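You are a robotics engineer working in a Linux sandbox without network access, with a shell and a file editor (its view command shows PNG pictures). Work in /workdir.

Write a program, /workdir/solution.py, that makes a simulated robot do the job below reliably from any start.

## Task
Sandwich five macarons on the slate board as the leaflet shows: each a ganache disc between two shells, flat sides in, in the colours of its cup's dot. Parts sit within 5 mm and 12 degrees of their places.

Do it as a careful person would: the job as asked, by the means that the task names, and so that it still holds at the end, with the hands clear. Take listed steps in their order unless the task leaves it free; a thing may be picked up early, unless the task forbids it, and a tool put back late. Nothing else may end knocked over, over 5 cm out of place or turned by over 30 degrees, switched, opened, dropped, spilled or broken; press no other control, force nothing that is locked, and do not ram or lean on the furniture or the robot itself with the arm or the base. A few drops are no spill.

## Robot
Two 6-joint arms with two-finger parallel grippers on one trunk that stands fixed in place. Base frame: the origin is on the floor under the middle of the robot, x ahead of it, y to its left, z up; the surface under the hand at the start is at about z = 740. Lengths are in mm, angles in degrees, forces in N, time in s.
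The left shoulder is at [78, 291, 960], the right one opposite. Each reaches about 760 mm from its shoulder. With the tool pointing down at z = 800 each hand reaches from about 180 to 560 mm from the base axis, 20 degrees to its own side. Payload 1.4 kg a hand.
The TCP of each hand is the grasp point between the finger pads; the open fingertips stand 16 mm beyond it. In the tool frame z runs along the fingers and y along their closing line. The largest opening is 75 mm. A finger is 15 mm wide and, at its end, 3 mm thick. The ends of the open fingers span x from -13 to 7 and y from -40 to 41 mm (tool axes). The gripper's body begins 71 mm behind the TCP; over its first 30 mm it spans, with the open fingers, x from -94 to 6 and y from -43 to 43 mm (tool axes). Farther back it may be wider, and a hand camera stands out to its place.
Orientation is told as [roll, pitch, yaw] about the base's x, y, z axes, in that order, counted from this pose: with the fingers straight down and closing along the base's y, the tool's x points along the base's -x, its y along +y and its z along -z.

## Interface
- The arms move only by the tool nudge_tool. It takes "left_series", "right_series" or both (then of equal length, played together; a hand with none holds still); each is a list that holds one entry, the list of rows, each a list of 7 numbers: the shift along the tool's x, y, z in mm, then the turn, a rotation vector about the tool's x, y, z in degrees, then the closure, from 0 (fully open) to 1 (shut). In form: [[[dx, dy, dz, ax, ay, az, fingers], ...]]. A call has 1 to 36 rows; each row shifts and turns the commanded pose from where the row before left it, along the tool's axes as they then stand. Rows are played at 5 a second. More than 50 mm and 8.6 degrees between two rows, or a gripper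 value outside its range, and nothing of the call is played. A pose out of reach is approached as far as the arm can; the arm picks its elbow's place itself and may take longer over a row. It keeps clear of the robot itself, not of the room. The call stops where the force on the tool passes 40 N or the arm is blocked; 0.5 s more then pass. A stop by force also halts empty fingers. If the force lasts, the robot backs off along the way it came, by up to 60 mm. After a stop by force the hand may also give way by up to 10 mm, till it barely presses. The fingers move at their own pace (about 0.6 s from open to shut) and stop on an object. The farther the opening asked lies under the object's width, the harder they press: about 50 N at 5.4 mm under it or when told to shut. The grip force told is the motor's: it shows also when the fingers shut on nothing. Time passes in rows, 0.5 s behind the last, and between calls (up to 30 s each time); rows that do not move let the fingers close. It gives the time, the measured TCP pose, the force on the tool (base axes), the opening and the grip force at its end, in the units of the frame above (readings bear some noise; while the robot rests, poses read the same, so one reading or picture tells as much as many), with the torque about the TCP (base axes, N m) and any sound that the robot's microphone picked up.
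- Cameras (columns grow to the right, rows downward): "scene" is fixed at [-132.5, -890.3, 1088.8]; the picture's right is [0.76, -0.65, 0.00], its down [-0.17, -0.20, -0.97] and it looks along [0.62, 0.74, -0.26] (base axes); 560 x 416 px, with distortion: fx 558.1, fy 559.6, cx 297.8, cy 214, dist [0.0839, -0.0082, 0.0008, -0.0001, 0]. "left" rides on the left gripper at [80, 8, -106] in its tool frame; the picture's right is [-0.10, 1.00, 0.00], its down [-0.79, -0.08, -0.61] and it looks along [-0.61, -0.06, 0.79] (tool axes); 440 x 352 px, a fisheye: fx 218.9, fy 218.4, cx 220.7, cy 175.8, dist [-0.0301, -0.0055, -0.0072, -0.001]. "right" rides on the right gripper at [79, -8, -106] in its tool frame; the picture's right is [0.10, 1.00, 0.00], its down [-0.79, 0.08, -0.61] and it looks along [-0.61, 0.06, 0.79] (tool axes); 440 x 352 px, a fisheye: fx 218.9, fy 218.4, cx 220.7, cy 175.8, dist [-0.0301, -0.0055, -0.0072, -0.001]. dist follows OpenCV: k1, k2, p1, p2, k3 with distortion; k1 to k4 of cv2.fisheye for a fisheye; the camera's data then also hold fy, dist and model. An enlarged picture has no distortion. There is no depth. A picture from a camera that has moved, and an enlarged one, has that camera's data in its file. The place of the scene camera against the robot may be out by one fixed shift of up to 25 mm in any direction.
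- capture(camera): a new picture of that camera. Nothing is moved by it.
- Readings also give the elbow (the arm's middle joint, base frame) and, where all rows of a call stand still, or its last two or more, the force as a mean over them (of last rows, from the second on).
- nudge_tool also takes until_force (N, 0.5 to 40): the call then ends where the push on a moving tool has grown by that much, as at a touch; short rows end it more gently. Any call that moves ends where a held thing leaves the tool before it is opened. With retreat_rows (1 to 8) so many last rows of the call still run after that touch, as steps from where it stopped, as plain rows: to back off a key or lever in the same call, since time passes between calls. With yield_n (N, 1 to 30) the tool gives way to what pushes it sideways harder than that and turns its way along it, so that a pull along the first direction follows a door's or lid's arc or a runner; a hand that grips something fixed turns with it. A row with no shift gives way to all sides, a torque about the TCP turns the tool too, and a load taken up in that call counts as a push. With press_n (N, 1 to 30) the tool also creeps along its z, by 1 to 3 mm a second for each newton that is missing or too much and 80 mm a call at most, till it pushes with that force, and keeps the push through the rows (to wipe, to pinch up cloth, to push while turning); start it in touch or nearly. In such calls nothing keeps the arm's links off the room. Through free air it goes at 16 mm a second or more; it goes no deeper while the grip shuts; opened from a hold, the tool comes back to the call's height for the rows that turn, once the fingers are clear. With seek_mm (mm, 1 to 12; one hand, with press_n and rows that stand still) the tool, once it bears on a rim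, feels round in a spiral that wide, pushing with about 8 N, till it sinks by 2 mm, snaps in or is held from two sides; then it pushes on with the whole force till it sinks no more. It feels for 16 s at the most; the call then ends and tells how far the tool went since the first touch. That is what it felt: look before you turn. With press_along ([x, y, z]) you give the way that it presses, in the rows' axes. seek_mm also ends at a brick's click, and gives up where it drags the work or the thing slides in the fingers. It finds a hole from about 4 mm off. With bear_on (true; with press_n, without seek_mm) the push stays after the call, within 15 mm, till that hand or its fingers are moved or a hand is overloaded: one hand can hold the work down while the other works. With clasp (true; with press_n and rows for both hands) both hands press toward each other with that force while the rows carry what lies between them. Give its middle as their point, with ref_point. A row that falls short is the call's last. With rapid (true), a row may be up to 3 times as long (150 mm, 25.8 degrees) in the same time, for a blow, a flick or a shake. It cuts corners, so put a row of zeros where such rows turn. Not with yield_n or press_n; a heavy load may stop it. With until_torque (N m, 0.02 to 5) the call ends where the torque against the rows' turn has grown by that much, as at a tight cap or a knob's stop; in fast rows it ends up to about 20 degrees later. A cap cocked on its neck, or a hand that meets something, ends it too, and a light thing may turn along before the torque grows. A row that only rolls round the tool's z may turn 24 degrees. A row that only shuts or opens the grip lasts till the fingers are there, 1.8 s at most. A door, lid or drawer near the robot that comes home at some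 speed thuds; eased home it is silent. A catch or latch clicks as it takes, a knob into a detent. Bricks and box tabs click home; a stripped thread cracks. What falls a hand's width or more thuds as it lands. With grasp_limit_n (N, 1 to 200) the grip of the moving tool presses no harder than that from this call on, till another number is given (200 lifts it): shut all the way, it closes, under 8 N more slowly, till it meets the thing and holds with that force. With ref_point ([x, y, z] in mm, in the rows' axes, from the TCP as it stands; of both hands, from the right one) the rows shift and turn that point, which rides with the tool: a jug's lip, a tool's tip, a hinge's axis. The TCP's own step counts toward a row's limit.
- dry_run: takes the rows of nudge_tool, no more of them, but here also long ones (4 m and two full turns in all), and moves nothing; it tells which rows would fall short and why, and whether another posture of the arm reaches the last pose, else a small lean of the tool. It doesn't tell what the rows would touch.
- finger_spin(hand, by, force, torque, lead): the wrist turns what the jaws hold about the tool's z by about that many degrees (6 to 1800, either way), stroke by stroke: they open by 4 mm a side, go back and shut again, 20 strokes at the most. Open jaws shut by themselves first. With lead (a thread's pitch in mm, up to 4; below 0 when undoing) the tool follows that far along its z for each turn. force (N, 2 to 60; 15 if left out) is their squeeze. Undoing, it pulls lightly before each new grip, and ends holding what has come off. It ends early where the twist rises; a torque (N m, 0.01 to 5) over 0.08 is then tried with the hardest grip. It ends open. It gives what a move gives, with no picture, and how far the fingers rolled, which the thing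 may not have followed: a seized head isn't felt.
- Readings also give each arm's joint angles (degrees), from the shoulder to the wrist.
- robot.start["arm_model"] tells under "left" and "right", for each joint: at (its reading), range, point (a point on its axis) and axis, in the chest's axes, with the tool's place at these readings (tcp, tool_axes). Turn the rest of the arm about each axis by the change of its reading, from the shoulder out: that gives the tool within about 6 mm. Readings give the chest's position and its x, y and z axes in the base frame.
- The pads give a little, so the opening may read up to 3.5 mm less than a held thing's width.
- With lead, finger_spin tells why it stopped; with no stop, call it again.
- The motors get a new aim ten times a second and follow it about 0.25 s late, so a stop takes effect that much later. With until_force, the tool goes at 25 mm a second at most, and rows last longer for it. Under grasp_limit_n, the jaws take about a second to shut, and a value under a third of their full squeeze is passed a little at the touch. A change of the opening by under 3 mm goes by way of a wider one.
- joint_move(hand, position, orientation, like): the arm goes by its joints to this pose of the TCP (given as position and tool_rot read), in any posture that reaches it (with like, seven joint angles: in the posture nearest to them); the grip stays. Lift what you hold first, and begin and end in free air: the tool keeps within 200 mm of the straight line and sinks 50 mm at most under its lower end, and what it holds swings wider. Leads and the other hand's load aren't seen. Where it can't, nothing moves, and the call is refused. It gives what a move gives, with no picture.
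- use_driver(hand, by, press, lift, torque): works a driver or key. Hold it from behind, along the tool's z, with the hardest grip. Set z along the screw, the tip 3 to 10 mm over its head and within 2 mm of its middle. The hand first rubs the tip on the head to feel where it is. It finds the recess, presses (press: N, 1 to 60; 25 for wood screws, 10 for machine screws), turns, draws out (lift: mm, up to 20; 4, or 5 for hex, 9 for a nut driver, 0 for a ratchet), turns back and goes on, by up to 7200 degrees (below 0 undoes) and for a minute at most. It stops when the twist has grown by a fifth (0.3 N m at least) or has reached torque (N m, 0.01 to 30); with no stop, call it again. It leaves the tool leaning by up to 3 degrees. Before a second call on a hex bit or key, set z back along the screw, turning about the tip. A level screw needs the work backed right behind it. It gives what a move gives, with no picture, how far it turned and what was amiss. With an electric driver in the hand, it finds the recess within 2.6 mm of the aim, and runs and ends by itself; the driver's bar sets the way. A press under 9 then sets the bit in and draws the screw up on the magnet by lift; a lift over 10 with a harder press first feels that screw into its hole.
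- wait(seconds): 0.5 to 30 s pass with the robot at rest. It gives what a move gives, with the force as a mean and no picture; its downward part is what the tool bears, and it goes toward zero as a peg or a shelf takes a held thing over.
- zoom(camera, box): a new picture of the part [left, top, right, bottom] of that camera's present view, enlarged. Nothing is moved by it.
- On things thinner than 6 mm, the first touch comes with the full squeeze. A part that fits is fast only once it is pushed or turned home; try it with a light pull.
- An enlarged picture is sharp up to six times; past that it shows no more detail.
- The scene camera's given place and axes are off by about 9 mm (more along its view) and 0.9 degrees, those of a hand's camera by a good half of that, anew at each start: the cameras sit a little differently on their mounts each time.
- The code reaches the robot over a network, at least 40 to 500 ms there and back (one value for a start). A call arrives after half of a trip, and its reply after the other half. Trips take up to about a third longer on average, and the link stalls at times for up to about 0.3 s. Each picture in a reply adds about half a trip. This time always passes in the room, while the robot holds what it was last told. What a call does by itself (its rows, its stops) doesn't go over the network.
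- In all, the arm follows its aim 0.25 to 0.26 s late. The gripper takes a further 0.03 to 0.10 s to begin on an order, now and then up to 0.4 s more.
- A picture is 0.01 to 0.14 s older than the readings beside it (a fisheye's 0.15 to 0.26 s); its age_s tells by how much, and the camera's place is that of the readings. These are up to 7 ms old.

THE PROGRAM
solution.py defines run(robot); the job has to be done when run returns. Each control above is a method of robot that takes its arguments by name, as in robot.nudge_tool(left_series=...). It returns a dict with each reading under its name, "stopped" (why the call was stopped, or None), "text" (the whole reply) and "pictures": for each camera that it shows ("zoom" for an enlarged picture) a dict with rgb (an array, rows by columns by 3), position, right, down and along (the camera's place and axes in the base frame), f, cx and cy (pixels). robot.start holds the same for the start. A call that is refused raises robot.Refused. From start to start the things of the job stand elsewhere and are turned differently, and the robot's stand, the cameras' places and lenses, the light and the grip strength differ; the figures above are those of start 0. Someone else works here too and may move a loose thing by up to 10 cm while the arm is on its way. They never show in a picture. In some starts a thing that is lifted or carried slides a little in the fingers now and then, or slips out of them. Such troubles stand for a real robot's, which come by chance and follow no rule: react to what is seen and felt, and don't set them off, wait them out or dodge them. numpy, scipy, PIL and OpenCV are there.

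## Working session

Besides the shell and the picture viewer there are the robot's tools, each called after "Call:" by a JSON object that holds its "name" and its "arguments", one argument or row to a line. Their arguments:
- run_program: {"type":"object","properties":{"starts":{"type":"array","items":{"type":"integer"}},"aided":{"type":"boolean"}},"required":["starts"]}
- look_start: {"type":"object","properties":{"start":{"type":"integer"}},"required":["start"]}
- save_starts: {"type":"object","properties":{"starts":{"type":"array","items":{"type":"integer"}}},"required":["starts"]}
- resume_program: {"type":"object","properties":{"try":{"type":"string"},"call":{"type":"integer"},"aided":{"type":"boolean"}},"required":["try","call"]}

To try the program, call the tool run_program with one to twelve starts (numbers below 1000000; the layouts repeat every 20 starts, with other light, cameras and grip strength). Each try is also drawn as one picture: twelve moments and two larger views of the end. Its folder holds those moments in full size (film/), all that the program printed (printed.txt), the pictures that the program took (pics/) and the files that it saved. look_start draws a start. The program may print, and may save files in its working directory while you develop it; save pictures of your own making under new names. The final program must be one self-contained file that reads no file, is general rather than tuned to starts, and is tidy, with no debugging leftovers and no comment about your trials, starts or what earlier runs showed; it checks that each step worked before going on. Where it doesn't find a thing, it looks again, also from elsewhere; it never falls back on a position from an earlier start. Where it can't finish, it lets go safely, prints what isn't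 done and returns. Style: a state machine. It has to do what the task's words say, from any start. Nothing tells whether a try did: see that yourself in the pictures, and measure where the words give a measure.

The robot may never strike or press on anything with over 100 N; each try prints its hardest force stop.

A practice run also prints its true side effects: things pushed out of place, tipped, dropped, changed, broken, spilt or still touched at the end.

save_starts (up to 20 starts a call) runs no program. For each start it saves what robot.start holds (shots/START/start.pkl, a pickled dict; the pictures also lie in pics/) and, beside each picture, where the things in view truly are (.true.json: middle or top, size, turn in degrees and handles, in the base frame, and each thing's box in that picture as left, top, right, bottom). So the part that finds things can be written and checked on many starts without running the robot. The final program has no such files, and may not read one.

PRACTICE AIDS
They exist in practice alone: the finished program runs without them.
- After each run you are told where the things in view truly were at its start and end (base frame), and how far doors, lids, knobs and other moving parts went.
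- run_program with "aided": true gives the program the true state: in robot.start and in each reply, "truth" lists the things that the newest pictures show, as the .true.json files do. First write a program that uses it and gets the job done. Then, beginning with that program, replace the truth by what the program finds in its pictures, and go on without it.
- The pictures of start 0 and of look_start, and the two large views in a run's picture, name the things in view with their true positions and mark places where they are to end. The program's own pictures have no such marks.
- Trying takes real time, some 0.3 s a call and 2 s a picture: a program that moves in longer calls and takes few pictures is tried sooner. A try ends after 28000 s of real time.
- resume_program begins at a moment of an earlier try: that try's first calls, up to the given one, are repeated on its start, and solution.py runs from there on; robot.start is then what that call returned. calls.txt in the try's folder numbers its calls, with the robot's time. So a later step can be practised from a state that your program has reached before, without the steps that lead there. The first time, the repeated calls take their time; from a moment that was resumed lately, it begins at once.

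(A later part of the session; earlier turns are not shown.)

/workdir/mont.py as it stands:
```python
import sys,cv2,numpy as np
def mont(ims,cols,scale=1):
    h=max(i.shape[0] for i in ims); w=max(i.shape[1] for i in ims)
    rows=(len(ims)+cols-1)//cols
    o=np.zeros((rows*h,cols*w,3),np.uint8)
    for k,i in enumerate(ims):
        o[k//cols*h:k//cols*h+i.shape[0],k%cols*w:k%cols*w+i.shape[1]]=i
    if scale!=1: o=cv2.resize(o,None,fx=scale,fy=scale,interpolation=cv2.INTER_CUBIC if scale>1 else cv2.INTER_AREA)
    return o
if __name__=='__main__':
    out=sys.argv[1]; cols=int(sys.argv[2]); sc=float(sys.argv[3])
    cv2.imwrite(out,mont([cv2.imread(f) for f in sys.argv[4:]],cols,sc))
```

```bash
cd /workdir && cat src/d_calib.py src/e_hand.py
```

```text
# --------------------------------------------------------------- calibration

@dataclass(eq=False)
class Mark:
    """A thing's place for as long as it lies still; it ties the pictures of that time together."""
    centre: np.ndarray
    yaw: float = 0.0
    anchor: np.ndarray = None       # its place as the leading hand sees it


class Calibration:
    """What one arm's readings truly mean, learnt from the pictures of its camera.

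    The flaws are: joint offsets, the sag of three joints under load, shift and lean of the
    arm's base, turn and shift of the camera's mount.  Each picture also has a small drift."""

    USUAL = np.r_[np.zeros(6), 0.06, 0.08, 0.5, np.zeros(11)]
    SPREAD = np.r_[[3.5] * 6, 0.05, 0.06, 0.3, [8] * 3, [1.2] * 2, [0.6] * 3, [5] * 3]
    DRIFT = np.r_[[0.15] * 3, [0.5] * 3]
    RECENT = 10

    def __init__(self, chain, mount_pos, mount_rot, leads):
        self.chain, self.mount_pos, self.mount_rot, self.leads = chain, mount_pos, mount_rot, leads
        self.flaws, self.drift = self.USUAL.copy(), np.zeros(6)
        self.survey, self.recent = [], []
        self.fingertips = None

    def _loads(self, q):
        """Gravity's torque on shoulder, elbow and wrist, in N m."""
        tcp, rot, points, axes = self.chain.forward(q)
        shoulder, elbow, wrist, knuckle = np.moveaxis(points, -2, 0)[1:5]
        masses = [(1.5, (shoulder + elbow) / 2), (1.0, (elbow + wrist) / 2), (0.4, knuckle),
                  (0.9, tcp + rot @ [-44, 0, -110])]
        return np.stack([sum(np.sum(np.cross(place - points[..., j, :], -0.00981 * mass * UP) * axes[..., j, :], -1)
                             for mass, place in masses[j - 1:]) for j in (1, 2, 3)], -1)

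    def _tool(self, q, flaws, drift):
        sag = (flaws[..., 6:9] * self._loads(q)) @ np.eye(6)[1:4]
        tcp, rot = self.chain.forward(q + flaws[..., :6] + sag)[:2]
        lean = turn(flaws[..., 12:14] @ np.eye(3)[:2])
        tcp = self.chain.shoulder + apply(lean, tcp - self.chain.shoulder) + flaws[..., 9:12]
        return tcp + drift[..., 3:], turn(drift[..., :3]) @ lean @ rot

    def _mount(self, flaws):
        return self.mount_pos + flaws[..., 17:20], self.mount_rot @ turn(flaws[..., 14:17])

    def fingertip_pose(self, q):
        """Where the fingertips truly are at these readings, and the true tool axes."""
        tcp, rot = self._tool(q, self.flaws, self.drift)
        return tcp + rot @ FINGERTIP, rot

    def readings_for(self, tip, rot, rounds=3):
        """The TCP and tool axes that are read when the fingertips truly have this pose."""
        read_pos, read_rot = tip - rot @ FINGERTIP, rot
        for _ in range(rounds):
            q = self.chain.inverse(read_pos, read_rot)[0]
            reached_pos, reached_rot = self.chain.forward(q)[:2]
            true_tip, true_rot = self.fingertip_pose(q)
            read_rot = rot @ flip(true_rot) @ reached_rot
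            read_pos = reached_pos + (tip - rot @ FINGERTIP) - (true_tip - true_rot @ FINGERTIP)
        return read_pos, read_rot

    def place(self, view):
        """Give a view its true pose and the shape of the gripper in it."""
        tcp, rot = self._tool(view.q, self.flaws, view.drift)
        mount_pos, mount_rot = self._mount(self.flaws)
        view.pos, view.rot = tcp + rot @ mount_pos, rot @ mount_rot
        fingers = [(corners + [0, view.opening / 2, 0]) * [1, side, 1] for corners in FINGER_ENDS for side in (1, -1)]
        view.gripper = [tcp + corners @ rot.T for corners in fingers + [GRIPPER_BODY]]

    def learn(self, view):
        """Add a picture taken at work; from now on its drift counts."""
        if view.sightings:
            self.recent = self.recent[1 - self.RECENT:] + [view]
            self.solve((6, 3, 3))
        self.drift = view.drift

    def solve(self, tolerances=(30, 15, 8, 5, 3, 3)):
        """Fit flaws, drifts and marks to all sightings; those many spreads off count little."""
        views = self.survey + self.recent
        owners = np.array([i for i, view in enumerate(views) for _ in view.sightings], int)
        sightings = [sighting for view in views for sighting in view.sightings]
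        if not sightings:
            return
        marks = list(dict.fromkeys(sighting.mark for sighting in sightings))
        targets = np.array([marks.index(sighting.mark) for sighting in sightings])
        anchored = [i for i, mark in enumerate(marks) if mark.anchor is not None and not self.leads]
        anchors = np.reshape([marks[i].anchor for i in anchored], (-1, 3))
        spots, measured, weights = (np.array([getattr(sighting, name) for sighting in sightings])
                                    for name in ('spot', 'local', 'weights'))
        q = np.array([view.q for view in views])
        places = np.ravel([[*mark.centre[:2], mark.yaw] for mark in marks])
        usual = np.r_[self.USUAL, np.zeros(6 * len(views)), places]
        spread = np.r_[self.SPREAD, np.tile(self.DRIFT, len(views)), np.full(len(places), 200.0)]

        def unpack(values):
            flaws, drifts, poses = np.split(values, [20, 20 + 6 * len(views)], 1)
            return flaws[:, None], drifts.reshape(len(values), -1, 6), poses.reshape(len(values), -1, 3)

        def misses(values):
            flaws, drifts, poses = unpack(values)
            tcp, rot = self._tool(q, flaws, drifts)
            mount_pos, mount_rot = self._mount(flaws)
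            camera_pos, camera_rot = tcp + apply(rot, mount_pos), rot @ mount_rot
            points = (poses * [1, 1, 0])[:, targets] + apply(turn(poses[..., 2:] * UP)[:, targets], spots)
            local = apply(flip(camera_rot)[:, owners], points - camera_pos[:, owners])
            found = [apply(weights, local - measured), (poses[:, anchored] - anchors) / [2, 2, 0.7]]
            if self.fingertips is not None:
                found.append((apply(flip(mount_rot), FINGERTIP - mount_pos) - self.fingertips) / 0.2)
            return np.concatenate(found, 1)

        values = np.r_[self.flaws, np.ravel([view.drift for view in views]), places]
        flaws, drifts, poses = unpack(robust_fit(misses, values, usual, spread, tolerances)[None])
        self.flaws = flaws[0, 0]
        for view, drift in zip(views, drifts[0]):
            view.drift = drift
            self.place(view)
        for mark, pose in zip(marks, poses[0]):
            mark.centre, mark.yaw = at_height(pose, 0), pose[2]
            if self.leads:
                mark.anchor = pose


def robust_fit(misses, values, usual, spread, tolerances):
    """Gauss-Newton with a prior.  misses maps a stack of values to a stack of rows of three."""
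    probes = np.vstack([np.zeros(len(values)), 1e-4 * np.diag(spread)])
    for tolerance in tolerances:
        rows = misses(values + probes)
        rows = rows / np.sqrt(1 + np.sum(rows[0] ** 2, -1, keepdims=True) / tolerance ** 2)
        jac = (rows[1:] - rows[0]).reshape(len(values), -1) / 1e-4
        slope = jac @ rows[0].ravel() + (values - usual) / spread
        values = values - spread * np.linalg.solve(jac @ jac.T + np.eye(len(values)), slope)
    return values


# --------------------------------------------------------------------- hands

@dataclass
class Stance:
    """Where the fingertips are, which way the hand faces and how far its fingers lean forward."""
    tip: np.ndarray
    yaw: float
    pitch: float

    @property
    def rot(self):
        return attitude(self.yaw, self.pitch)

    def at(self, z):
        return Stance(at_height(self.tip, z), self.yaw, self.pitch)


def stance_of(x, y, z, yaw, pitch):
    return Stance(np.array([x, y, z], float), yaw, pitch)


def camera_axes(picture):
    return Rotation.from_matrix(np.array([picture['right'], picture['down'], picture['along']]).T).as_matrix()


class Hand:
    """One arm with its gripper and its camera."""

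    def __init__(self, robot, side):
        self.robot, self.side = robot, side
        self.chain = Chain(robot.start['arm_model'][side], np.array(robot.start['chest position']))
        self.closure = 0.0
        self._note(robot.start)
        picture = robot.start['pictures'][side]
        self.camera_bias = picture['position'] - (self.read_pos + self.read_rot @ CAMERA_MOUNT[side])
        self.model = Calibration(self.chain, CAMERA_MOUNT[side], self.read_rot.T @ camera_axes(picture),
                                 leads=side == 'right')
        self.park = stance_of(*PARKS[side])
        self.park_angles = self.chain.inverse(self.park.tip, self.park.rot)[0]

    def _note(self, reply):
        self.read_pos = np.array(reply[f'{self.side}_position'], float)
        self.read_rot = Rotation.from_euler('xyz', reply[f'{self.side}_tool_rot'], degrees=True).as_matrix() @ TOOL_DOWN
        self.opening = reply[f'{self.side}_grip_width']

    def angles(self):
        return self.chain.inverse(self.read_pos, self.read_rot)[0]

    def pose(self):
        """The true place of the fingertips and the true tool axes."""
        return self.model.fingertip_pose(self.angles())

    def stance(self):
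        tip, rot = self.pose()
        yaw = bearing(np.cross(rot[:, 1], UP))
        return Stance(tip, yaw, float(np.degrees(np.arctan2(rot[:, 2] @ heading(yaw), -rot[2, 2]))))

    def _play(self, rows, **options):
        """Play rows; False if they were stopped or fell short."""
        for first in range(0, len(rows), 36):
            series = [[[*map(float, row), self.closure] for row in rows[first:first + 36]]]
            reply = self.robot.nudge_tool(**{f'{self.side}_series': series}, **options)
            self._note(reply)
            dbg(' move', self.side[0], len(rows), options, 't', reply['clock'], 'F', reply[f'{self.side}_wrist_force'], 'w', self.opening, reply[f'{self.side}_grasp_force'], reply['stopped'] or '', [k for k in reply if 'reach' in k] or '')  #dbg
            if reply['stopped'] or any('out of reach' in key for key in reply):
                return False
        return True

    def move(self, stances, pace=1.0, rest=1, **options):
        """Go through these stances on straight lines, easing in and out at each."""
        rows, pos, rot = [], self.read_pos, self.read_rot
        for stance in stances:
            goal_pos, goal_rot = self.model.readings_for(stance.tip, stance.rot)
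            shift, twist = rot.T @ (goal_pos - pos), rotvec(rot.T @ goal_rot)
            count = int(np.ceil(1.5 * max(norm(shift) / 48, norm(twist) / 8.4, 0.01) / pace))
            share = np.linspace(0, 1, count + 1)
            share = share ** 2 * (3 - 2 * share)
            rows += [np.r_[turn(twist * a).T @ shift, twist] * (b - a) for a, b in zip(share, share[1:])]
            pos, rot = goal_pos, goal_rot
        done = self._play(rows + [np.zeros(6)] * rest, **options)
        dbg('   to', stance.tip, round(stance.yaw), round(stance.pitch), 'miss', self.pose()[0] - stance.tip, rotvec(self.pose()[1] @ stance.rot.T))  #dbg
        return done

    def settle(self, stance, within=1.0):
        """Make up for what the soft joints fell short of a stance; False if they stay far off."""
        for _ in range(3):
            if norm(self.pose()[0] - stance.tip) < within:
                break
            self.move([stance])
        return norm(self.pose()[0] - stance.tip) < within + 2

    def set_opening(self, width):
        """The fingers go to this width with the next move."""
        self.closure = float(np.clip(1 - width / FULL_OPENING, 0, 1))

    def grip(self, width):
        self.set_opening(width)
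        self._play([np.zeros(6)] * 2, grasp_limit_n=GRIP_FORCE)

    def look(self, close_up=False):
        if close_up:
            picture = self.robot.zoom(camera=self.side, box=CLOSE_UP)['pictures']['zoom']
        else:
            picture = self.robot.capture(camera=self.side)['pictures'][self.side]
        self.read_rot = camera_axes(picture) @ self.model.mount_rot.T
        self.read_pos = picture['position'] - self.camera_bias - self.read_rot @ self.model.mount_pos
        view = View(picture, self.angles(), self.opening)
        self.model.place(view)
        view.block_out()
        return view
```

```bash
cd /workdir && cat src/f_scene.py src/g_plan.py
```

```text
# --------------------------------------------------------------------- scene

@dataclass(eq=False)
class Cup:
    """A cup, the colours that its dot asks for, and the parts in it from the bottom up."""
    offset: float
    shell: str
    ganache: str
    stack: list = field(default_factory=list)

    def colour_of(self, kind):
        return self.ganache if kind == 'ganache' else self.shell


@dataclass(eq=False)
class Part:
    kind: str
    cup: Cup
    centre: np.ndarray = None
    mark: Mark = None

    @property
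    def name(self):
        return self.cup.colour_of(self.kind)

    @property
    def placed(self):
        return self in self.cup.stack

    def __str__(self):
        return f'{self.name} ' + ('ganache' if self.kind == 'ganache' else f'{self.kind} shell')

    def put_at(self, centre):
        self.centre, self.mark = centre, Mark(at_height(centre, 0))


def on_mark(mark, spot):
    return mark.centre + turn(mark.yaw * UP) @ spot


def board_spot(sort, offset):
    """A rim's or a dot's place in the board's frame, whose x axis runs through the cups."""
    return np.array([offset, -DOT_OFFSET if sort == 'dot' else 0.0, USUAL_Z[sort]])


def overlay(pairs, tolerance, allowed=lambda shift, yaw: 0.0):
    """The level motion that takes the most first points of these pairs onto their second points.

    Gives it as a mark, with the indexes of the pairs that it fits.  allowed rates the motions."""
    if len(pairs) < 2:
        return None, []
    a, b = (np.array([complex(*pair[k][:2]) for pair in pairs]) for k in (0, 1))
    i, j = np.triu_indices(len(pairs), 1)
    usable = (np.abs(a[i] - a[j]) > 30) & (np.abs(np.abs(a[i] - a[j]) - np.abs(b[i] - b[j])) < tolerance)
    i, j = i[usable], j[usable]
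    spin = np.exp(1j * np.angle((b[i] - b[j]) / (a[i] - a[j])))
    moved = (a - (a[i] + a[j])[:, None] / 2) * spin[:, None] + (b[i] + b[j])[:, None] / 2
    votes = np.maximum(1 - (np.abs(moved - b) / tolerance) ** 2, 0).sum(1)
    votes = votes + allowed(np.abs(moved - a).mean(1), np.degrees(np.angle(spin)))
    if not len(votes) or votes.max() < 1:
        return None, []
    fits = np.nonzero(np.abs(moved[votes.argmax()] - b) < tolerance)[0]
    a, b = a[fits], b[fits]
    spin = np.exp(1j * np.angle(np.sum((b - b.mean()) * np.conj(a - a.mean()))))
    shift = b.mean() - a.mean() * spin
    return Mark(np.array([shift.real, shift.imag, 0.0]), float(np.degrees(np.angle(spin)))), fits


def gather(views, slack):
    """Sort the blobs of these views into things: a mark for each, with its (view, blob) finds."""
    things = {}
    for view in views:
        blobs = find_blobs(view, slack)
        pairs = [(blob, mark) for blob in blobs for mark, ((_, first), *_) in things.items()
                 if blob.sort == first.sort and akin(blob.colour, first.colour)
                 and gap(blob.centre, mark.centre) < 300 * slack]
        motion, _ = overlay([(blob.centre, mark.centre) for blob, mark in pairs], 60 * slack,
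                            lambda shift, yaw: -shift / 40 - np.abs(yaw) / 8)
        view.sightings = []
        for blob in blobs:
            place = at_height(blob.centre if motion is None else on_mark(motion, blob.centre), 0)
            near = [mark for other, mark in pairs if other is blob and gap(place, mark.centre) < 70 * slack]
            mark = min(near, key=lambda m: gap(place, m.centre), default=Mark(place))
            things.setdefault(mark, []).append((view, blob))
            view.sightings.append(rough_sighting(view, blob, mark))
    return things


def sharpest_first(finds):
    return sorted(finds, key=lambda find: -find[0].pixels_per_mm(find[1].centre))


def find_leaflet(views):
    """The middle of the leaflet's lower edge and the way its back faces: a light sheet's width on the dark table."""
    step = 3.0
    xs, ys = np.arange(200, 800, step), np.arange(-700, 350, step)
    plane = np.stack(np.broadcast_arrays(xs, ys[:, None], TABLE_Z), -1)
    layers = []
    for view in views:
        pixels = view.pixels(plane)
        layers.append((np.log(view.colours(pixels).mean(2) + 10).astype(np.float32),
                       np.pad(view.shows(pixels)[4:-4, 4:-4], 4).astype(np.float32)))
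    width = int(2 * LEAFLET_HALF_WIDTH / step)
    best, middle = (0.45, None), np.array([len(xs), len(ys)]) / 2
    for yaw in range(-36, 37, 2):
        warp = cv2.getRotationMatrix2D(middle, yaw, 1)
        rise, seen = 0, 0.05
        for layer in layers:
            light, shown = (cv2.warpAffine(image, warp, (len(xs), len(ys))) for image in layer)
            both = cv2.erode(shown, np.ones((1, 9)), borderValue=0) > 0.99
            change = cv2.blur(np.roll(light, -2, 1) - np.roll(light, 2, 1), (3, 1))
            rise, seen = rise + np.clip(change / 0.6, 0, 1) * both, seen + both
        edge = (rise / seen).astype(np.float32)
        ends = cv2.blur(edge, (1, 12))
        score = cv2.blur(edge, (1, width), borderType=cv2.BORDER_CONSTANT)
        score -= 0.4 * sum(np.roll(ends, way * (width // 2 + 8), 0) for way in (1, -1))
        row, column = np.unravel_index(score.argmax(), score.shape)
        if score[row, column] > best[0]:
            x, y = cv2.invertAffineTransform(warp) @ [column, row, 1] * step + [xs[0], ys[0]]
            best = score[row, column], Mark(np.array([x, y, 0.0]), float(yaw))
    dbg('leaflet', best)  #dbg
    return best[1]


def is_sound(sighting, view, guess, reach, least_share):
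    """Whether an outline fit really found a thing of the right size near the guess."""
    if sighting is None or sighting.share < least_share or sighting.agreement < 0.7:
        return False
    centre, surprise = sighting.centre_at(view, guess[2])
    return gap(centre, guess) < 1.6 * reach and abs(surprise) < 5


def looks_like(rgb, name):
    """Whether no other colour of its sort fits clearly better."""
    rivals = SHELL_COLOURS if name in SHELL_COLOURS else GANACHE_COLOURS
    return unlikeness(rgb, name) < min(3.5, 1.0 + min(unlikeness(rgb, rival) for rival in rivals))


def sight_part(view, part, guess, reach, least_share=0.45):
    """The part's sighting near a guess, if its size, colour and side up are right."""
    sighting = fit_outline(view, part.kind, guess, reach)
    if not is_sound(sighting, view, guess, reach, least_share) or not looks_like(sighting.colour, part.name):
        return None
    if FLAT_UP[part.kind] * flatness(view, sighting.centre_at(view, guess[2])[0]) < -0.6:
        return None
    return sighting


def flat_evidence(finds):
    """From -1 for a disc that these views show dome up to 1 for one flat side up."""
    votes = []
    for view, blob in finds:
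        sighting = fit_outline(view, 'lower', blob.centre, 6)
        if is_sound(sighting, view, blob.centre, 6, 0.45):
            votes.append(flatness(view, sighting.centre_at(view, blob.centre[2])[0]))
    return sum(votes) / max(np.count_nonzero(votes), 1)


class Scene:
    """What is known of the leaflet, the board and the parts."""

    def __init__(self):
        self.leaflet = self.board = self.board_mark = None
        self.cups, self.parts = [], []
        self.free_spots = []

    def place_of(self, part):
        return on_mark(self.board, [part.cup.offset, 0.0, STACK_Z[part.kind]])

    def known_parts(self):
        return [part for part in self.parts if part.centre is not None]

    def _on_table(self, things):
        """Leave out what only seems to lie there: the leaflet's print and the neighbours' things."""
        def plausible(mark):
            behind, aside, _ = (mark.centre - self.leaflet.centre) @ turn(self.leaflet.yaw * UP)
            return abs(aside) < 560 and (behind < 0 or abs(aside) > LEAFLET_HALF_WIDTH)
        return {mark: finds for mark, finds in things.items() if plausible(mark)}

    def read_board(self, things, views):
        """Find the board for the first time and read its dots."""
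        pairs = [(board_spot(finds[0][1].sort, offset), mark.centre) for offset in CUP_OFFSETS
                 for mark, finds in self._on_table(things).items() if finds[0][1].sort != 'disc']
        board, fits = overlay(pairs, 8)
        if len(fits) < 6 or np.ptp([pairs[i][0][0] for i in fits]) < np.ptp(CUP_OFFSETS):
            return False
        rings, cores = [], []
        for offset in CUP_OFFSETS:
            dot = on_mark(board, board_spot('dot', offset))
            readings = []
            for view in sorted(views, key=lambda v: -v.pixels_per_mm(dot)):
                sighting = fit_outline(view, 'dot', dot, 6)
                if len(readings) < 4 and is_sound(sighting, view, dot, 6, 0.7):
                    readings.append([view.colour_around(sighting.centre(view), radius) for radius in (9.5, 2)])
            readings = [reading for reading in readings if all(colour is not None for colour in reading)]
            if not readings:
                return False
            rings.append([ring for ring, _ in readings])
            cores.append([core for _, core in readings])
        self.cups = [Cup(*cup) for cup in zip(CUP_OFFSETS, name_each(rings, SHELL_COLOURS),
                                              name_each(cores, GANACHE_COLOURS))]
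        self.parts = [Part(kind, cup) for kind in LAYERS for cup in self.cups]
        self.board, self.board_mark = board, Mark(board.centre, board.yaw)
        return True

    def find_board(self, view):
        """Look for the board anew, by its rims, its dots and what is stacked on it."""
        view.block_out()
        pairs, coloured = [], []
        for blob in find_blobs(view, 0.2):
            for cup in self.cups:
                if blob.sort == 'disc' and cup.stack and looks_like(blob.colour, cup.stack[-1].name):
                    top = view.on_plane(view.pixels(blob.centre), cup.stack[-1].centre[2])
                    pairs.append((board_spot('rim', cup.offset), top))
                elif blob.sort == 'rim' or blob.sort == 'dot' and looks_like(blob.colour, cup.shell):
                    pairs.append((board_spot(blob.sort, cup.offset), blob.centre))
                else:
                    continue
                coloured.append(blob.sort != 'rim')
        board, fits = overlay(pairs, 7)
        if len(fits) < 3 or not any(coloured[i] for i in fits):
            return False
        self._shift_board(board)
        self.board_mark = Mark(board.centre, board.yaw)
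        return True

    def _shift_board(self, board):
        for part in self.parts:
            if part.placed:
                part.centre = on_mark(board, (part.centre - self.board.centre) @ turn(self.board.yaw * UP))
        self.board = board

    def find_parts(self, things, wanted):
        """Tell which of these things the wanted parts are; gives those that were found."""
        others = [part.centre for part in self.known_parts() if part not in wanted]
        discs = [(mark, finds) for mark, finds in self._on_table(things).items()
                 if finds[0][1].sort == 'disc' and all(gap(mark.centre, centre) > 20 for centre in others)]
        costs = np.zeros((len(wanted), len(discs)))
        for column, (mark, finds) in enumerate(discs):
            blobs, flat = [blob for _, blob in sharpest_first(finds)[:5]], flat_evidence(finds)
            for row, part in enumerate(wanted):
                costs[row, column] = (np.mean([unlikeness(blob.colour, part.name) for blob in blobs])
                                      + abs(np.median([blob.width for blob in blobs]) - DIAMETER[part.kind]) / 4
                                      - FLAT_UP[part.kind] * flat + abs(FLAT_UP[part.kind] * flat) + 1 / len(finds)
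                                      + (0 if part.centre is None else gap(part.centre, mark.centre) / 100))
        found = []
        for row, column in zip(*linear_sum_assignment(np.minimum(costs, 5))):
            dbg('  find', wanted[row], discs[column][0].centre, '%.2f %.2f' % (costs[row, column], flat_evidence(discs[column][1])))  #dbg
            if costs[row, column] < 5:
                wanted[row].put_at(at_height(discs[column][0].centre, TRAY_Z + HALF_HEIGHT[wanted[row].kind]))
                found.append(wanted[row])
        return found

    def sight(self, view, reach):
        """Measure the board and the parts on the trays in a picture, where they are expected."""
        view.block_out([(part.kind, part.centre) for part in self.known_parts()])
        found = [(sight_part(view, part, part.centre, reach), part.mark, part.centre[2] * UP)
                 for part in self.parts if part.mark is not None]
        for cup, sort in itertools.product(self.cups, ('dot', 'rim')):
            spot = board_spot(sort, cup.offset)
            sighting = fit_outline(view, sort, on_mark(self.board, spot), reach)
            if is_sound(sighting, view, on_mark(self.board, spot), reach, 0.3):
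                found.append((sighting, self.board_mark, spot))
        view.sightings = [replace(sighting, mark=mark, spot=spot) for sighting, mark, spot in found if sighting]

    def adopt_marks(self):
        self.board = Mark(self.board_mark.centre, self.board_mark.yaw)
        for part in self.parts:
            if part.mark is not None:
                part.centre = at_height(part.mark.centre, part.centre[2])

    def observe(self, hand, view):
        """Learn from a picture taken at work.  Gives the parts that it confirms, and whether it confirms the board."""
        self.sight(view, 5)
        hand.model.learn(view)
        places = [(sighting, sighting.centre_at(view, sighting.spot[2])[0]) for sighting in view.sightings]
        seen = []
        for part, (sighting, centre) in itertools.product(self.parts, places):
            if sighting.mark is part.mark:
                seen.append(part)
                if view.pixels_per_mm(centre) > 1.2:
                    part.centre = centre
                    if gap(centre, part.mark.centre) > 2.5:
                        part.put_at(centre)
        board, fits = overlay([(s.spot, centre) for s, centre in places if s.mark is self.board_mark], 2.5)
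        dbg('  obs', [str(p) for p in seen], len(fits), len(places), 'drift', view.drift, 'z', np.array([s.centre(view)[2] - s.spot[2] for s, _ in places]))  #dbg
        if len(fits) < 3 or not self._colours_agree(view, board):
            return seen, False
        self._shift_board(board)
        if gap(board.centre, self.board_mark.centre) > 2.5:
            self.board_mark = Mark(board.centre, board.yaw)
        return seen, True

    def _colours_agree(self, view, board):
        """Guards against taking one cup for its neighbour."""
        colours = [(view.colour_around(on_mark(board, board_spot('dot', cup.offset)), 9.5, SLATE_Z), cup.shell)
                   for cup in self.cups]
        votes = [looks_like(colour, name) for colour, name in colours if colour is not None]
        return 2 * sum(votes) >= len(votes)


# ------------------------------------------------------------------ planning

def grasp_tip(kind, centre, yaw, pitch):
    """Where the fingertips go to hold a part by its widest line (also for stacks of angles)."""
    ahead = np.asarray(5.5 - 0.11 * pitch)[..., None] * heading(yaw)
    return centre - ahead + (TIP_HEIGHT[kind] - HALF_HEIGHT[kind]) * UP


def box_distance(points, low, high):
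    return np.linalg.norm(np.maximum(np.maximum(low - points, points - high), 0), axis=-1)


@dataclass
class Transfer:
    """One part's way in one hand: to its cup, or to a free spot from where the other hand goes on."""
    part: Part
    hand: Hand
    pitch: float
    spot: np.ndarray
    cost: float


class Planner:
    """Chooses hands, stances and ways that are in reach and clear of everything."""

    def __init__(self, scene, hands):
        self.scene, self.hands = scene, hands
        self.free_up_to = 0.0

    def _wall(self):
        """The wall stands somewhere behind the leaflet and behind every place where a part has lain."""
        self.free_up_to = max(self.free_up_to, self.scene.leaflet.centre[0] + 160,
                              *(part.centre[0] + 75 for part in self.scene.known_parts()))
        return self.free_up_to

    def _room(self, hand, tips, rots, opening, carried):
        """For a stack of poses: the arm's room in mm (below 0 if out of reach), and the hand's room among the parts."""
        q, short = hand.chain.inverse(*hand.model.readings_for(tips, rots, 1), margin=4)
        elbow, *wrist = np.moveaxis(hand.chain.forward(q + hand.model.flaws[:6])[2], 1, 0)[2:]
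        arm = np.stack([(elbow + wrist[0]) / 2, *wrist], 1) + hand.model.flaws[9:12]
        fingers = FINGER_BALLS + [0, opening / 2, 0, 0]
        balls = np.vstack([fingers, fingers * [1, -1, 1, 1], BODY_BALLS])
        centres = np.concatenate([tips[:, None] + (balls[:, :3] - FINGERTIP) @ flip(rots), arm], 1)
        radii = np.r_[balls[:, 3], [ARM_RADIUS] * 4]

        leaflet = self.scene.leaflet
        slanted = (centres - at_height(leaflet.centre, TABLE_Z)) @ turn(leaflet.yaw * UP) @ turn([0, LEAFLET_LEAN, 0])
        other = next(h for h in self.hands if h is not hand)
        parked = other.chain.forward(other.park_angles)
        parked = np.vstack([parked[0], parked[2], (parked[2][1] + parked[2][2]) / 2])
        room = np.min([
            box_distance(slanted, [0, -LEAFLET_HALF_WIDTH, 0], [150, LEAFLET_HALF_WIDTH, LEAFLET_LENGTH]) - 10,
            box_distance(centres, *PLATFORM),
            self._wall() - centres[..., 0],
            np.linalg.norm(centres[..., None, :] - parked, axis=-1).min(-1) - 70,
            np.where(radii > 10, centres[..., 2] - RIM_Z + 5, 99)], 0) - radii
        room = np.minimum(room.min(1), np.where(short < 1, q[:, 2] - LEAST_ELBOW, -short))

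        parts = [part for part in self.scene.known_parts()
                 if part is not carried and not (carried and part.placed and part.cup is carried.cup)]
        among = [np.maximum(np.linalg.norm((centres - part.centre)[..., :2], axis=-1) - DIAMETER[part.kind] / 2,
                            centres[..., 2] - part.centre[2] - HALF_HEIGHT[part.kind]) - radii for part in parts]
        return room, np.min(among, (0, 2))

    def ratings(self, hand, part, centre, pitches=PITCHES):
        """For each pitch, the cost of the best way to hold a part at this place, and its yaw."""
        turns = np.arange(-75.0, 76, 15)
        pitch, yaw = np.meshgrid(pitches, bearing(centre - hand.chain.shoulder) + turns, indexing='ij')
        room, among = self._room(hand, grasp_tip(part.kind, centre, yaw.ravel(), pitch.ravel()),
                                 attitude(yaw.ravel(), pitch.ravel()), DIAMETER[part.kind] + OPEN_BY, part)
        cost = np.maximum(1 - room / 25, 0) ** 2 * 3 + np.maximum(1 - among / 6, 0) ** 2 * 4
        cost = np.where((room > 0) & (among > 0), cost, np.inf).reshape(pitch.shape)
        cost = cost + ((pitch - 15) / 12) ** 2 + (turns / 45) ** 2
        return cost.min(1), yaw[0, cost.argmin(1)]

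    def best_yaw(self, hand, part, centre, pitch):
        costs, yaws = self.ratings(hand, part, centre, [pitch])
        return yaws[0] if np.isfinite(costs[0]) else None

    def free_spots(self, part):
        """Middles for this part on spots of the trays that other parts have left."""
        others = [other.centre for other in self.scene.known_parts() if other is not part]
        return [spot + HALF_HEIGHT[part.kind] * UP for spot in self.scene.free_spots
                if all(gap(spot, centre) > 48 for centre in others)]

    def transfer(self, part):
        """The cheapest first leg of a part's way to its cup, or None."""
        picks = {hand: self.ratings(hand, part, part.centre)[0] for hand in self.hands}
        places = {hand: self.ratings(hand, part, self.scene.place_of(part))[0] for hand in self.hands}
        options = [(hand, None, picks[hand] + places[hand]) for hand in self.hands]
        if min(costs.min() for _, _, costs in options) > RELAY_COST:
            for spot in self.free_spots(part):
                stops = {hand: self.ratings(hand, part, spot)[0] for hand in self.hands}
                options += [(first, spot, picks[first] + stops[first] + RELAY_COST + np.min(stops[last] + places[last]))
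                            for first, last in itertools.product(self.hands, repeat=2) if gap(spot, part.centre) > 20]
        hand, spot, costs = min(options, key=lambda option: option[2].min())
        return Transfer(part, hand, PITCHES[costs.argmin()], spot, costs.min()) if np.isfinite(costs.min()) else None

    def _lane(self, hand, y, z):
        """A stance in the free lane in front of the leaflet."""
        tip = np.array([max(self.scene.leaflet.centre[0] - 140, 315), y, z])
        return Stance(tip, 0.7 * bearing(tip - hand.chain.shoulder), 12.0)

    def route(self, hand, goal, carried):
        """Stances that lead to a goal with room to spare, or else with the most room; None if there is none."""
        start = hand.stance()
        a, b = start.tip[1], goal.tip[1]
        detours = [[]] + [[self._lane(hand, y, z) for y in ys] for z in (HOVER_Z, HOVER_Z + 70)
                          for ys in ([(a + b) / 2], [0.75 * a + 0.25 * b], [0.25 * a + 0.75 * b], [a], [b],
                                     [0.75 * a + 0.25 * b, 0.25 * a + 0.75 * b], [a, b])]
        best, most = None, -4.0
        share = np.linspace(0, 1, 14)[:, None]
        for detour in detours:
            stops = np.array([[*s.tip, s.yaw, s.pitch] for s in [start, *detour, goal]])
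            path = np.vstack([p + (q - p) * share for p, q in zip(stops, stops[1:])])
            room, among = self._room(hand, path[:, :3], attitude(path[:, 3], path[:, 4]), hand.opening, carried)
            room = np.minimum(room, 2 * among)
            if room.min() > min(25, room[0] - 2, room[-1] - 2):
                return detour + [goal]
            if room.min() > most:
                best, most = detour + [goal], room.min()
        return best
```

```bash
cd /workdir && cat src/h_job.py harness.py lib.py replay.py
```

```text
# ------------------------------------------------------------- state machine

class State(Enum):
    SURVEY = auto()
    CHOOSE = auto()
    APPROACH = auto()
    GRASP = auto()
    CARRY = auto()
    AIM = auto()
    SET_DOWN = auto()
    CHECK = auto()
    SEARCH = auto()
    INSPECT = auto()
    WIND_UP = auto()
    DONE = auto()


class Job:
    """Each state is a method that does one step, checks it and names the next state."""

    def __init__(self, robot):
        self.right, self.left = Hand(robot, 'right'), Hand(robot, 'left')
        self.scene = Scene()
        self.planner = Planner(self.scene, [self.right, self.left])
        self.hand = None            # the one that is away from its parking place
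        self.transfer = None
        self.yaw = 0.0
        self.grip = None            # the held part's middle from the fingertips, in tool axes
        self.tries = Counter()
        self.given_up = {}          # cup: why

    def run(self):
        state = State.SURVEY
        while state is not State.DONE:
            dbg('==', state.name, self.transfer and str(self.transfer.part))  #dbg
            state = getattr(self, state.name.lower())()

    # -- helpers

    @property
    def part(self):
        return self.transfer.part

    def too_often(self, what, limit):
        """Counts a try at something and tells whether it was one too many."""
        self.tries[what] += 1
        return self.tries[what] > limit

    def travel(self, goal):
        route = self.planner.route(self.hand, goal, self.transfer and self.part)
        return route is not None and self.hand.move(route)

    def take_turn(self, hand):
        """Park the other hand before this one works."""
        if self.hand not in (None, hand):
            if self.scene.parts:
                self.travel(self.hand.park)
            else:
                self.hand.move([self.hand.park])
        self.hand = hand

    def rise(self):
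        return self.hand.move([self.hand.stance().at(HOVER_Z)], pace=0.5)

    def holds_part(self):
        return self.hand.closure == 1 and -6 < self.hand.opening - DIAMETER[self.part.kind] < 3

    def goal(self):
        return self.scene.place_of(self.part) if self.transfer.spot is None else self.transfer.spot

    def grasp_stance(self):
        pitch = self.transfer.pitch
        return Stance(grasp_tip(self.part.kind, self.part.centre, self.yaw, pitch), self.yaw, pitch)

    def release_stance(self, above):
        pitch = self.transfer.pitch
        return Stance(self.goal() + above * UP - attitude(self.yaw, pitch) @ self.grip, self.yaw, pitch)

    def observe(self, close_up=True):
        view = self.hand.look(close_up)
        if self.grip is not None:
            tip, rot = self.hand.pose()
            self.part.centre = tip + rot @ self.grip
        return view, *self.scene.observe(self.hand, view)

    def measure_grip(self, view):
        """See where the part really sits in the fingers."""
        tip, rot = self.hand.pose()
        expected = tip + rot @ self.grip
        view.block_out()
        sighting = fit_outline(view, self.part.kind, expected, 6)
        if sighting is None or sighting.share < 0.35 or sighting.agreement < 0.6:
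            dbg('  held: not seen', sighting and (sighting.share, sighting.agreement))  #dbg
            return False
        miss = sighting.centre(view) - expected
        dbg('  held', self.grip, 'miss', rot.T @ miss, 'world', miss, '%.2f %.2f' % (sighting.share, sighting.agreement))  #dbg
        return True

    # -- states

    def survey(self):
        """Look round with both hands, calibrate them, and find the leaflet, the board and the parts."""
        if self.too_often('survey', 3):
            return State.WIND_UP
        scene, hands = self.scene, (self.right, self.left)
        elsewhere = (self.tries['survey'] - 1) * np.array([-15.0, 25.0, 15.0])
        scene.cups, scene.parts = [], []
        self.take_turn(self.left)
        self.look_round(self.right, FIRST_LOOKS, elsewhere)
        self.register((0.3, 0.2))
        scene.leaflet = find_leaflet(self.right.model.survey)
        if scene.leaflet is None:
            return State.SURVEY
        for hand in hands:
            self.look_round(hand, CLOSE_LOOKS[hand.side], elsewhere + (scene.leaflet.centre - NEAR_LEAFLET) * [1, 0.6, 0])
        things = self.register((0.3, 0.2, 0.15))
        views = self.right.model.survey + self.left.model.survey
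        if any(hand.model.fingertips is None for hand in hands) or not scene.read_board(things, views):
            return State.SURVEY
        if len(scene.find_parts(things, scene.parts)) < len(scene.parts) and self.tries['survey'] < 2:
            return State.SURVEY
        for reach in (7, 4, 3):
            for view in views:
                scene.sight(view, reach)
            for hand in hands:
                hand.model.solve((10, 5, 3, 3))
            scene.adopt_marks()
        scene.leaflet = find_leaflet(self.right.model.survey) or scene.leaflet
        dbg([(c.shell, c.ganache) for c in scene.cups], scene.board, [h.model.flaws for h in hands])  #dbg
        return State.CHOOSE

    def look_round(self, hand, stances, shift):
        self.take_turn(hand)
        model = hand.model
        for numbers in stances:
            stance = stance_of(*numbers)
            hand.move([replace(stance, tip=stance.tip + shift)], rest=2)
            model.survey.append(hand.look())
            if stance.pitch >= 25:
                model.survey.append(hand.look(close_up=True))
        close_ups = [view for view in model.survey if view.fisheye is None]
        model.fingertips = find_fingertips(close_ups, model.mount_pos, model.mount_rot)

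    def register(self, slacks):
        """Calibrate both hands roughly from the round things in their pictures; gives those things."""
        views = self.right.model.survey + self.left.model.survey
        for slack in slacks:
            for view in views:
                view.block_out()
            things = gather(views, slack)
            self.right.model.solve()
            self.left.model.solve()
        return things

    def choose(self):
        """Take the lowest layer that isn't complete, and in it the part that is easiest to bring."""
        waiting = [part for part in self.scene.parts if not part.placed and part.cup not in self.given_up]
        if not waiting:
            return State.INSPECT
        layer = [part for part in waiting if part.kind == waiting[0].kind]
        transfers = [self.planner.transfer(part) for part in layer if part.centre is not None]
        transfers = [transfer for transfer in transfers if transfer is not None]
        if not transfers:
            self.given_up[layer[0].cup] = f'the {layer[0]} was not found or is out of reach'
            return State.CHOOSE
        transfer = min(transfers, key=lambda t: t.cost + (t.hand is not self.hand))
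        dbg('  plan', transfer.part, transfer.hand.side, transfer.pitch, transfer.spot, transfer.cost)  #dbg
        if self.too_often(transfer.part, 8):
            self.given_up[transfer.part.cup] = f'the {transfer.part} could not be brought to its place'
            return State.CHOOSE
        self.take_turn(transfer.hand)
        self.transfer = transfer
        return State.APPROACH

    def approach(self):
        """Bring the open fingers just over the part, looking at it on the way down."""
        hand, part, planned = self.hand, self.part, self.part.centre
        self.yaw = self.planner.best_yaw(hand, part, part.centre, self.transfer.pitch)
        hand.set_opening(DIAMETER[part.kind] + OPEN_BY)
        if self.yaw is None or not self.travel(self.grasp_stance().at(HOVER_Z)):
            return State.CHOOSE
        if part not in self.observe()[1]:
            return State.SEARCH
        over = self.grasp_stance().at(part.centre[2] + HALF_HEIGHT[part.kind] + 4)
        if not (hand.move([over], pace=0.4) and hand.settle(over, 2)) or part not in self.observe()[1]:
            self.rise()
            return State.SEARCH
        return State.GRASP

    def grasp(self):
        """Go down round the part, shut gently and lift it."""
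        hand, part, stance = self.hand, self.part, self.grasp_stance()
        hand.settle(stance.at(hand.pose()[0][2]), 0.8)
        hand.move([stance], pace=0.15, until_force=TOUCH_FORCE)
        if not hand.settle(stance, 0.8):
            self.rise()
            return State.CHOOSE
        hand.grip(0)
        if not self.holds_part():
            hand.grip(DIAMETER[part.kind] + OPEN_BY)
            self.rise()
            return State.SEARCH
        tip, rot = hand.pose()
        self.grip = (part.centre - tip) @ rot * [1, 0, 1]
        self.scene.free_spots.append(at_height(part.centre, TRAY_Z))
        part.mark = None
        self.rise()
        return State.CARRY

    def carry(self):
        """Bring the part over its goal."""
        self.yaw = self.planner.best_yaw(self.hand, self.part, self.goal(), self.transfer.pitch)
        if self.holds_part():
            self.travel(self.release_stance(0).at(HOVER_Z))
        if not self.holds_part():
            self.grip = None
            return State.SEARCH
        return State.AIM

    def aim(self):
        """See the goal and the part in the fingers, from high up and from just over it."""
        view, _, board_seen = self.observe()
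        self.measure_grip(view)
        if self.transfer.spot is None and not board_seen:
            if self.too_often('board', 4) or not self.scene.find_board(self.hand.look()):
                return State.WIND_UP
            return State.CARRY
        over = self.release_stance(10)
        self.hand.move([over], pace=0.4)
        self.hand.settle(over, 2)
        view, _, board_seen = self.observe()
        self.measure_grip(view)
        return State.SET_DOWN

    def set_down(self):
        """Lower the part till it rests, open and lift the empty fingers."""
        hand, part = self.hand, self.part
        hand.settle(self.release_stance(0).at(hand.pose()[0][2]), 0.8)
        hand.move([self.release_stance(3)], pace=0.15, until_force=TOUCH_FORCE)
        hand.settle(self.release_stance(2), 0.8)
        hand.move([self.release_stance(-1.5)], until_force=TOUCH_FORCE)
        hand.look(True)  #dbg
        hand.grip(DIAMETER[part.kind] + 9)
        self.grip = None
        if self.transfer.spot is None:
            part.centre = self.goal()
            part.cup.stack.append(part)
        else:
            part.put_at(self.goal())
        self.rise()
        return State.CHECK

    def check(self):
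        """See that the part lies where it should."""
        view, seen, board_seen = self.observe()
        s = fit_outline(view, self.part.kind, self.part.centre, 6)  #dbg
        dbg('  check', board_seen, s and (s.centre(view) - self.goal(), s.centre_at(view, self.goal()[2])[0] - self.goal(), s.share, s.agreement))  #dbg
        return State.CHOOSE

    def search(self):
        """Look for a part that isn't where it was thought to be."""
        if self.too_often('search', 6):
            return State.WIND_UP
        self.hand.set_opening(FULL_OPENING)
        self.hand.move([self.hand.stance().at(HOVER_Z + 30)])
        view, seen, _ = self.observe(close_up=False)
        if self.part not in seen:
            self.part.centre = self.part.mark = None
            view.block_out([(part.kind, part.centre) for part in self.scene.known_parts()])
            self.scene.find_parts(gather([copy(view)], 0.15), [self.part])
        return State.CHOOSE

    def inspect(self):
        return State.WIND_UP

    def wind_up(self):
        """Park, and tell what isn't done."""
        self.take_turn(None)
        for cup, why in self.given_up.items():
            print(f'Not done: the {cup.shell} macaron; {why}.')
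        return State.DONE


def run(robot):
    Job(robot).run()


# ---- development harness
import pickle as _pickle, time as _time, traceback as _tb
np.set_printoptions(suppress=True, linewidth=200, precision=1)
_LOG = open('log.txt', 'w'); _REC = []
def dbg(*a):
    print(*a, file=_LOG); _LOG.flush()
class Recorder:
    def __init__(s, robot):
        s.robot, s.start, s.Refused = robot, robot.start, robot.Refused
        s.f = open('rec.pkl', 'wb'); _pickle.dump(('start', {}, robot.start), s.f); s.n = 0
    def __getattr__(s, name):
        def call(**kw):
            r = getattr(s.robot, name)(**kw); s.n += 1
            _pickle.dump((name, kw, r), s.f); s.f.flush()
            if r.get('pictures'):
                dbg(' pic', s.n, name, kw.get('camera'))
                TRUTH[:] = r.get('truth') or []
            return r
        return call
TRUTH = []
_run = run
def run(robot):
    t0 = _time.time(); c0 = _time.process_time()
    try:
        _run(Recorder(robot))
    except Exception:
        dbg(_tb.format_exc()); print(_tb.format_exc()[-600:])
    dbg('real', _time.time() - t0, 'cpu', _time.process_time() - c0, 'ended', _time.ctime())
import pickle,glob,sys,json,time
exec(''.join(open(f).read() for f in sorted(glob.glob('/workdir/src/*.py'))))
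from mont import mont
np.set_printoptions(suppress=True,linewidth=200,precision=2)
def raw_view(pic,side,R=None,p=None,opening=75.):
    v=View(pic,None,opening); Rc=Rotation.from_matrix(np.array([pic['right'],pic['down'],pic['along']]).T).as_matrix()
    v.rot=Rc if R is None else R; v.pos=np.array(pic['position']) if p is None else p
    s=1 if side=='left' else -1
    Rm=Rotation.from_matrix(np.array([[-0.098*s,0.995,0],[-0.787,-0.078*s,-0.612],[-0.609,-0.06*s,0.791]]).T).as_matrix()
    Rt=v.rot@Rm.T; pt=v.pos-Rt@CAMERA_MOUNT[side]; v.Rm=Rm
    v.gripper=[pt+((c+[0,opening/2,0])*[1,sg,1])@Rt.T for c in FINGER_ENDS for sg in(1,-1)]+[pt+GRIPPER_BODY@Rt.T]
    v.block_out(); return v
def dbg(*a):
    if VERBOSE: print(*a)
VERBOSE=False
TRUTH=[]
def records(run):
    f=open(f'/workdir/runs/{run}/rec.pkl','rb'); o=[]
    while True:
        try: o.append(pickle.load(f))
        except EOFError: return o
class Stub:
    class Refused(Exception): pass
    def __init__(s,start): s.start=start
def start_of(n): return pickle.load(open(f'/workdir/shots/{n}/start.pkl','rb'))
# replays a recorded run with the code that made it, and stores its views with what was known and true
from lib import *
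import lib
class Replay:
    class Refused(Exception): pass
    def __init__(s,R): s.R=R; s.start=R[0][2]; s.n=0
    def __getattr__(s,name):
        def call(**kw):
            s.n+=1; assert s.R[s.n][0]==name,(s.n,name,s.R[s.n][0]); return s.R[s.n][2]
        return call
for run in sys.argv[1:]:
    R=records(run); rob=Replay(R); job=Job(rob); out=[]
    look=Hand.look
    def spy(h,close_up=False):
        v=look(h,close_up); sc=job.scene
        out.append(dict(n=rob.n,view=v,side=h.side,truth=R[rob.n][2].get('truth'),caller=[f.name for f in __import__('traceback').extract_stack()][-3],
            parts=[(p.kind,p.name,None if p.centre is None else p.centre.copy(),p.placed) for p in sc.parts],board=sc.board and (sc.board.centre,sc.board.yaw),
            target=job.transfer and sc.parts.index(job.part),grip=job.grip,pose=h.pose()))
        return v
    Hand.look=spy
    try: job.run()
    except Exception as e: print('diverged',repr(e))
    Hand.look=look
    for o in out:
        v=o.pop('view'); o['v']=dict(v.__dict__,rgb=v.rgb.astype(np.uint8),sightings=[],cover=None)
    pickle.dump(out,open(f'ds/{run}.pkl','wb')); print(run,len(out),rob.n,len(R))
```

```bash
cd /workdir && cat t16.py t22.py x_dry.py dsl.py t12.py; ls runs; ls runs/009_start0
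```

```text
from lib import *
from scipy.optimize import least_squares
D=pickle.load(open('moves.pkl','rb'))
def sim(par,mode,seqs):
    b=np.abs(par[:6]); res=[]
    for seq in seqs:
        e=np.zeros(6)
        for m in seq:
            e0=e.copy()
            for dq in np.diff(m['path'],axis=0):
                if mode=='play': e=np.clip(e-dq,-b,b)
                else:
                    t=-b*np.sign(dq); e=t+(e-t)*np.exp(-np.abs(dq)/np.abs(par[6:12]))
            miss=m['q1']-m['path'][-1]
            r=miss-(e-e0)
            if mode=='play': e=np.clip(e+par[6]*r,-b*par[7],b*par[7])
            res.append(np.r_[r,m['J']@r,m['J']@miss,m['d'],m['z']])
    return np.array(res)
for mode,p0 in(('play',[.15,.3,.4,.6,.5,.5,0.3,1.2]),('dahl',[.15,.3,.4,.6,.5,.5,.3,.6,.8,1.2,1,1])):
    f=least_squares(lambda p:np.r_[sim(p,mode,D)[:,:6].ravel()*3,sim(p,mode,D)[:,6:9].ravel()],p0,loss='soft_l1',diff_step=1e-2,max_nfev=12)
    r=sim(f.x,mode,D); print(mode,f.x)
    for nm,sel in(('all',r[:,12]>=0),('small',r[:,12]<7),('mid',(r[:,12]>=7)&(r[:,12]<70)),('long',r[:,12]>70)):
        print(nm,sel.sum(),'raw',np.sqrt((r[sel,9:12]**2).mean(0)),'model',np.sqrt((r[sel,6:9]**2).mean(0)),'p95',np.percentile(np.linalg.norm(r[sel,9:12],axis=1),95),np.percentile(np.linalg.norm(r[sel,6:9],axis=1),95))
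    if mode=='play':
        for seq in D:
            if len(seq)>30: print(least_squares(lambda p:np.r_[sim(np.r_[p,f.x[6:]],mode,[seq])[:,:6].ravel()*3,sim(np.r_[p,f.x[6:]],mode,[seq])[:,6:9].ravel()],f.x[:6],loss='soft_l1',diff_step=1e-2,max_nfev=8).x)
from lib import *
import re,collections
O=pickle.load(open('runs/011_start13/dry.pkl','rb'))
print(collections.Counter(re.search(r'\(row \d+: ([^;)]*)',o[4]).group(1) for o in O if '(row' in o[4]))
T={}
for side,P,yaw,pitch,t in O:
    m=re.search(r'\(row (\d+): ([^;)]*)',t)
    T[side,P[2],abs(P[1]),pitch,yaw if side=='left' else -yaw]='  - ' if not m else '%3d%s'%(320-5*(int(m.group(1))-1),' ' if 'body' in m.group(2) else '*')
for side,zs,ys in(('left',(765,820,900),(60,160,230,300,400,480)),('right',(765,),(60,230,480))):
  for z in zs:
    for y in ys: print(side,z,str(y).rjust(3),' | '.join(' '.join(T[side,z,y,p,w] for w in(-70,-35,0,35,70)) for p in(-10,5,20)))

def run(robot):
    out = []
    for side, sg in (('left', 1), ('right', -1)):
        h = Hand(robot, side)
        h.move([stance_of(340, sg * 280, 900, 0, 10)])
        for y, z, yaw, pitch in itertools.product((60, 160, 230, 300, 400, 480) if sg > 0 else (60, 230, 480), (765, 820, 900) if sg > 0 else (765,), (-70, -35, 0, 35, 70), (-10, 5, 20)):
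            R = attitude(sg * float(yaw), float(pitch)); P = np.array([320., sg * y, z])
            rows = [np.r_[h.read_rot.T @ (P - h.read_pos), rotvec(h.read_rot.T @ R), 0]] + [np.r_[R.T @ [-5, 0, 0], 0, 0, 0, 0]] * 30
            r = robot.dry_run(**{side + '_series': [[list(map(float, row)) for row in rows]]})
            out.append((side, P, sg * yaw, pitch, r['text']))
        h.move([h.park])
    _pickle.dump(out, open('dry.pkl', 'wb'))
from lib import *
import lib
KIND=lambda t:'ganache' if 'ganache' in t['name'] else 'lower' if t['tilt']>90 else 'upper'
def views(run):
    O=pickle.load(open(f'/workdir/ds/{run}.pkl','rb')); first=next(o for o in O if o['parts'])
    for o in O:
        v=View.__new__(View); v.__dict__.update(o['v']); v.rgb=v.rgb.astype(np.float32); o['view']=v; o['run']=run
        if not o['parts']: o['parts'],o['board']=first['parts'],first['board']
        yield o
def mine(o):
    "true things in my frame, by the level motion that fits the nearby ones best"
    T=[(KIND(t),t['name'].split()[0],np.array(t['centre'])) for t in o['truth'] if t['size'][0]<50]
    P=[(c,p[2]) for k,n,c in T for p in o['parts'] if p[2] is not None and not p[3] and p[1]==n and gap(c,p[2])<40 and c[2]<752]
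    for t in o['truth']:
        if 'slate' in t['name']:
            B=Mark(at_height(t['centre'],0),t['yaw']); M=Mark(*o['board'])
            for off in CUP_OFFSETS:
                for k in('rim','dot'):
                    sp=board_spot(k,off); c=on_mark(B,sp-[0,TRUE_Y,0]); P.append((c,on_mark(M,sp))); T.append((k,k,c))
    v=o['view']; at=v.on_plane(v.middle,750) if v.fisheye is None else v.pos
    P=sorted(P,key=lambda p:gap(p[1],o['pose'][0]))[:7]
    m,f=overlay(P,4)
    return [] if m is None else [(k,n,on_mark(m,c)) for k,n,c in T]
TRUE_Y=-13.5
def crop(v,c,size=120,r=30):
    p=v.pixels(c); s=size/2/(r*v.pixels_per_mm(c))
    M=np.array([[-s,0,size/2+s*p[0]],[0,-s,size/2+s*p[1]]])
    return cv2.warpAffine(v.rgb[...,::-1].astype(np.uint8),M,(size,size),flags=cv2.INTER_CUBIC),lambda q:q@M[:,:2].T+M[:,2]
def label(im,t): cv2.putText(im,t,(2,10),0,.36,(255,255,255),2); cv2.putText(im,t,(2,10),0,.36,(0,0,0),1)
RUNS=['009_start0','009_start6','009_start8','009_start13']
from t11 import *
import lib
for run in sys.argv[1:]:
    H,V,Z,T=load(run); t0=time.time(); print(run); lib.VERBOSE=False
    for s,h in H.items():
        h.model.survey=V[s]+Z[s]
        h.model.fingertips=find_fingertips(Z[s],h.model.mount_pos,h.model.mount_rot)
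    views=H['right'].model.survey+H['left'].model.survey
    for slack in(.3,.2,.15):
        for v in views: v.block_out()
        things=gather(views,slack)
        for h in H.values(): h.model.solve()
    sc=Scene(); sc.leaflet=find_leaflet(V['right'])
    ok=sc.read_board(things,views); print(ok,[(c.shell,c.ganache) for c in sc.cups])
    if not ok: continue
    lib.VERBOSE='v' in os.environ if (os:=__import__('os')) else 0
    f=sc.find_parts(things,sc.parts)
    for reach in(7,4,3):
        for v in views: sc.sight(v,reach)
        for h in H.values(): h.model.solve((10,5,3,3))
        sc.adopt_marks()
    tr=lambda p:np.array(T[(p.name+(' ganache disc' if p.kind=='ganache' else ' shell'),p.kind=='lower')]['centre'],float)
    P=[(p.centre,tr(p)) for p in f]; mo,fits=overlay(P,15)
    print(len(f),[len(v.sightings) for v in views],np.array([gap(on_mark(mo,a),b) for a,b in P]).round(1),np.abs([v.drift for v in views]).mean(0),round(time.time()-t0))
    pl=Planner(sc,list(H.values())); t0=time.time(); o=[]
    for kind in LAYERS:
        while (todo:=[p for p in sc.parts if p.kind==kind and not p.placed]):
            tt=[t for p in todo if (t:=pl.transfer(p))]
            if not tt: print('stuck',[str(p) for p in todo]); break
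            t=min(tt,key=lambda t:t.cost); p=t.part; sc.free_spots.append(at_height(p.centre,TRAY_Z))
            o.append('%s%s%d(%.1f)%s'%(p.name[:3],t.hand.side[0].upper(),t.pitch,t.cost,'' if t.spot is None else '*'))
            if t.spot is None: p.centre=sc.place_of(p); p.cup.stack.append(p)
            else: p.centre=t.spot
    print(' '.join(o),round(time.time()-t0))
002_start6
003_start0
004_start1
004_start4
005_start7
006_start1
007_start13
008_start0
008_start13
008_start15
008_start3
008_start6
008_start8
009_start0
009_start13
009_start6
009_start8
010_start0
010_start6
011_start13
calls.txt
film
film.png
log.txt
pics
printed.txt
rec.pkl
solution.py
```

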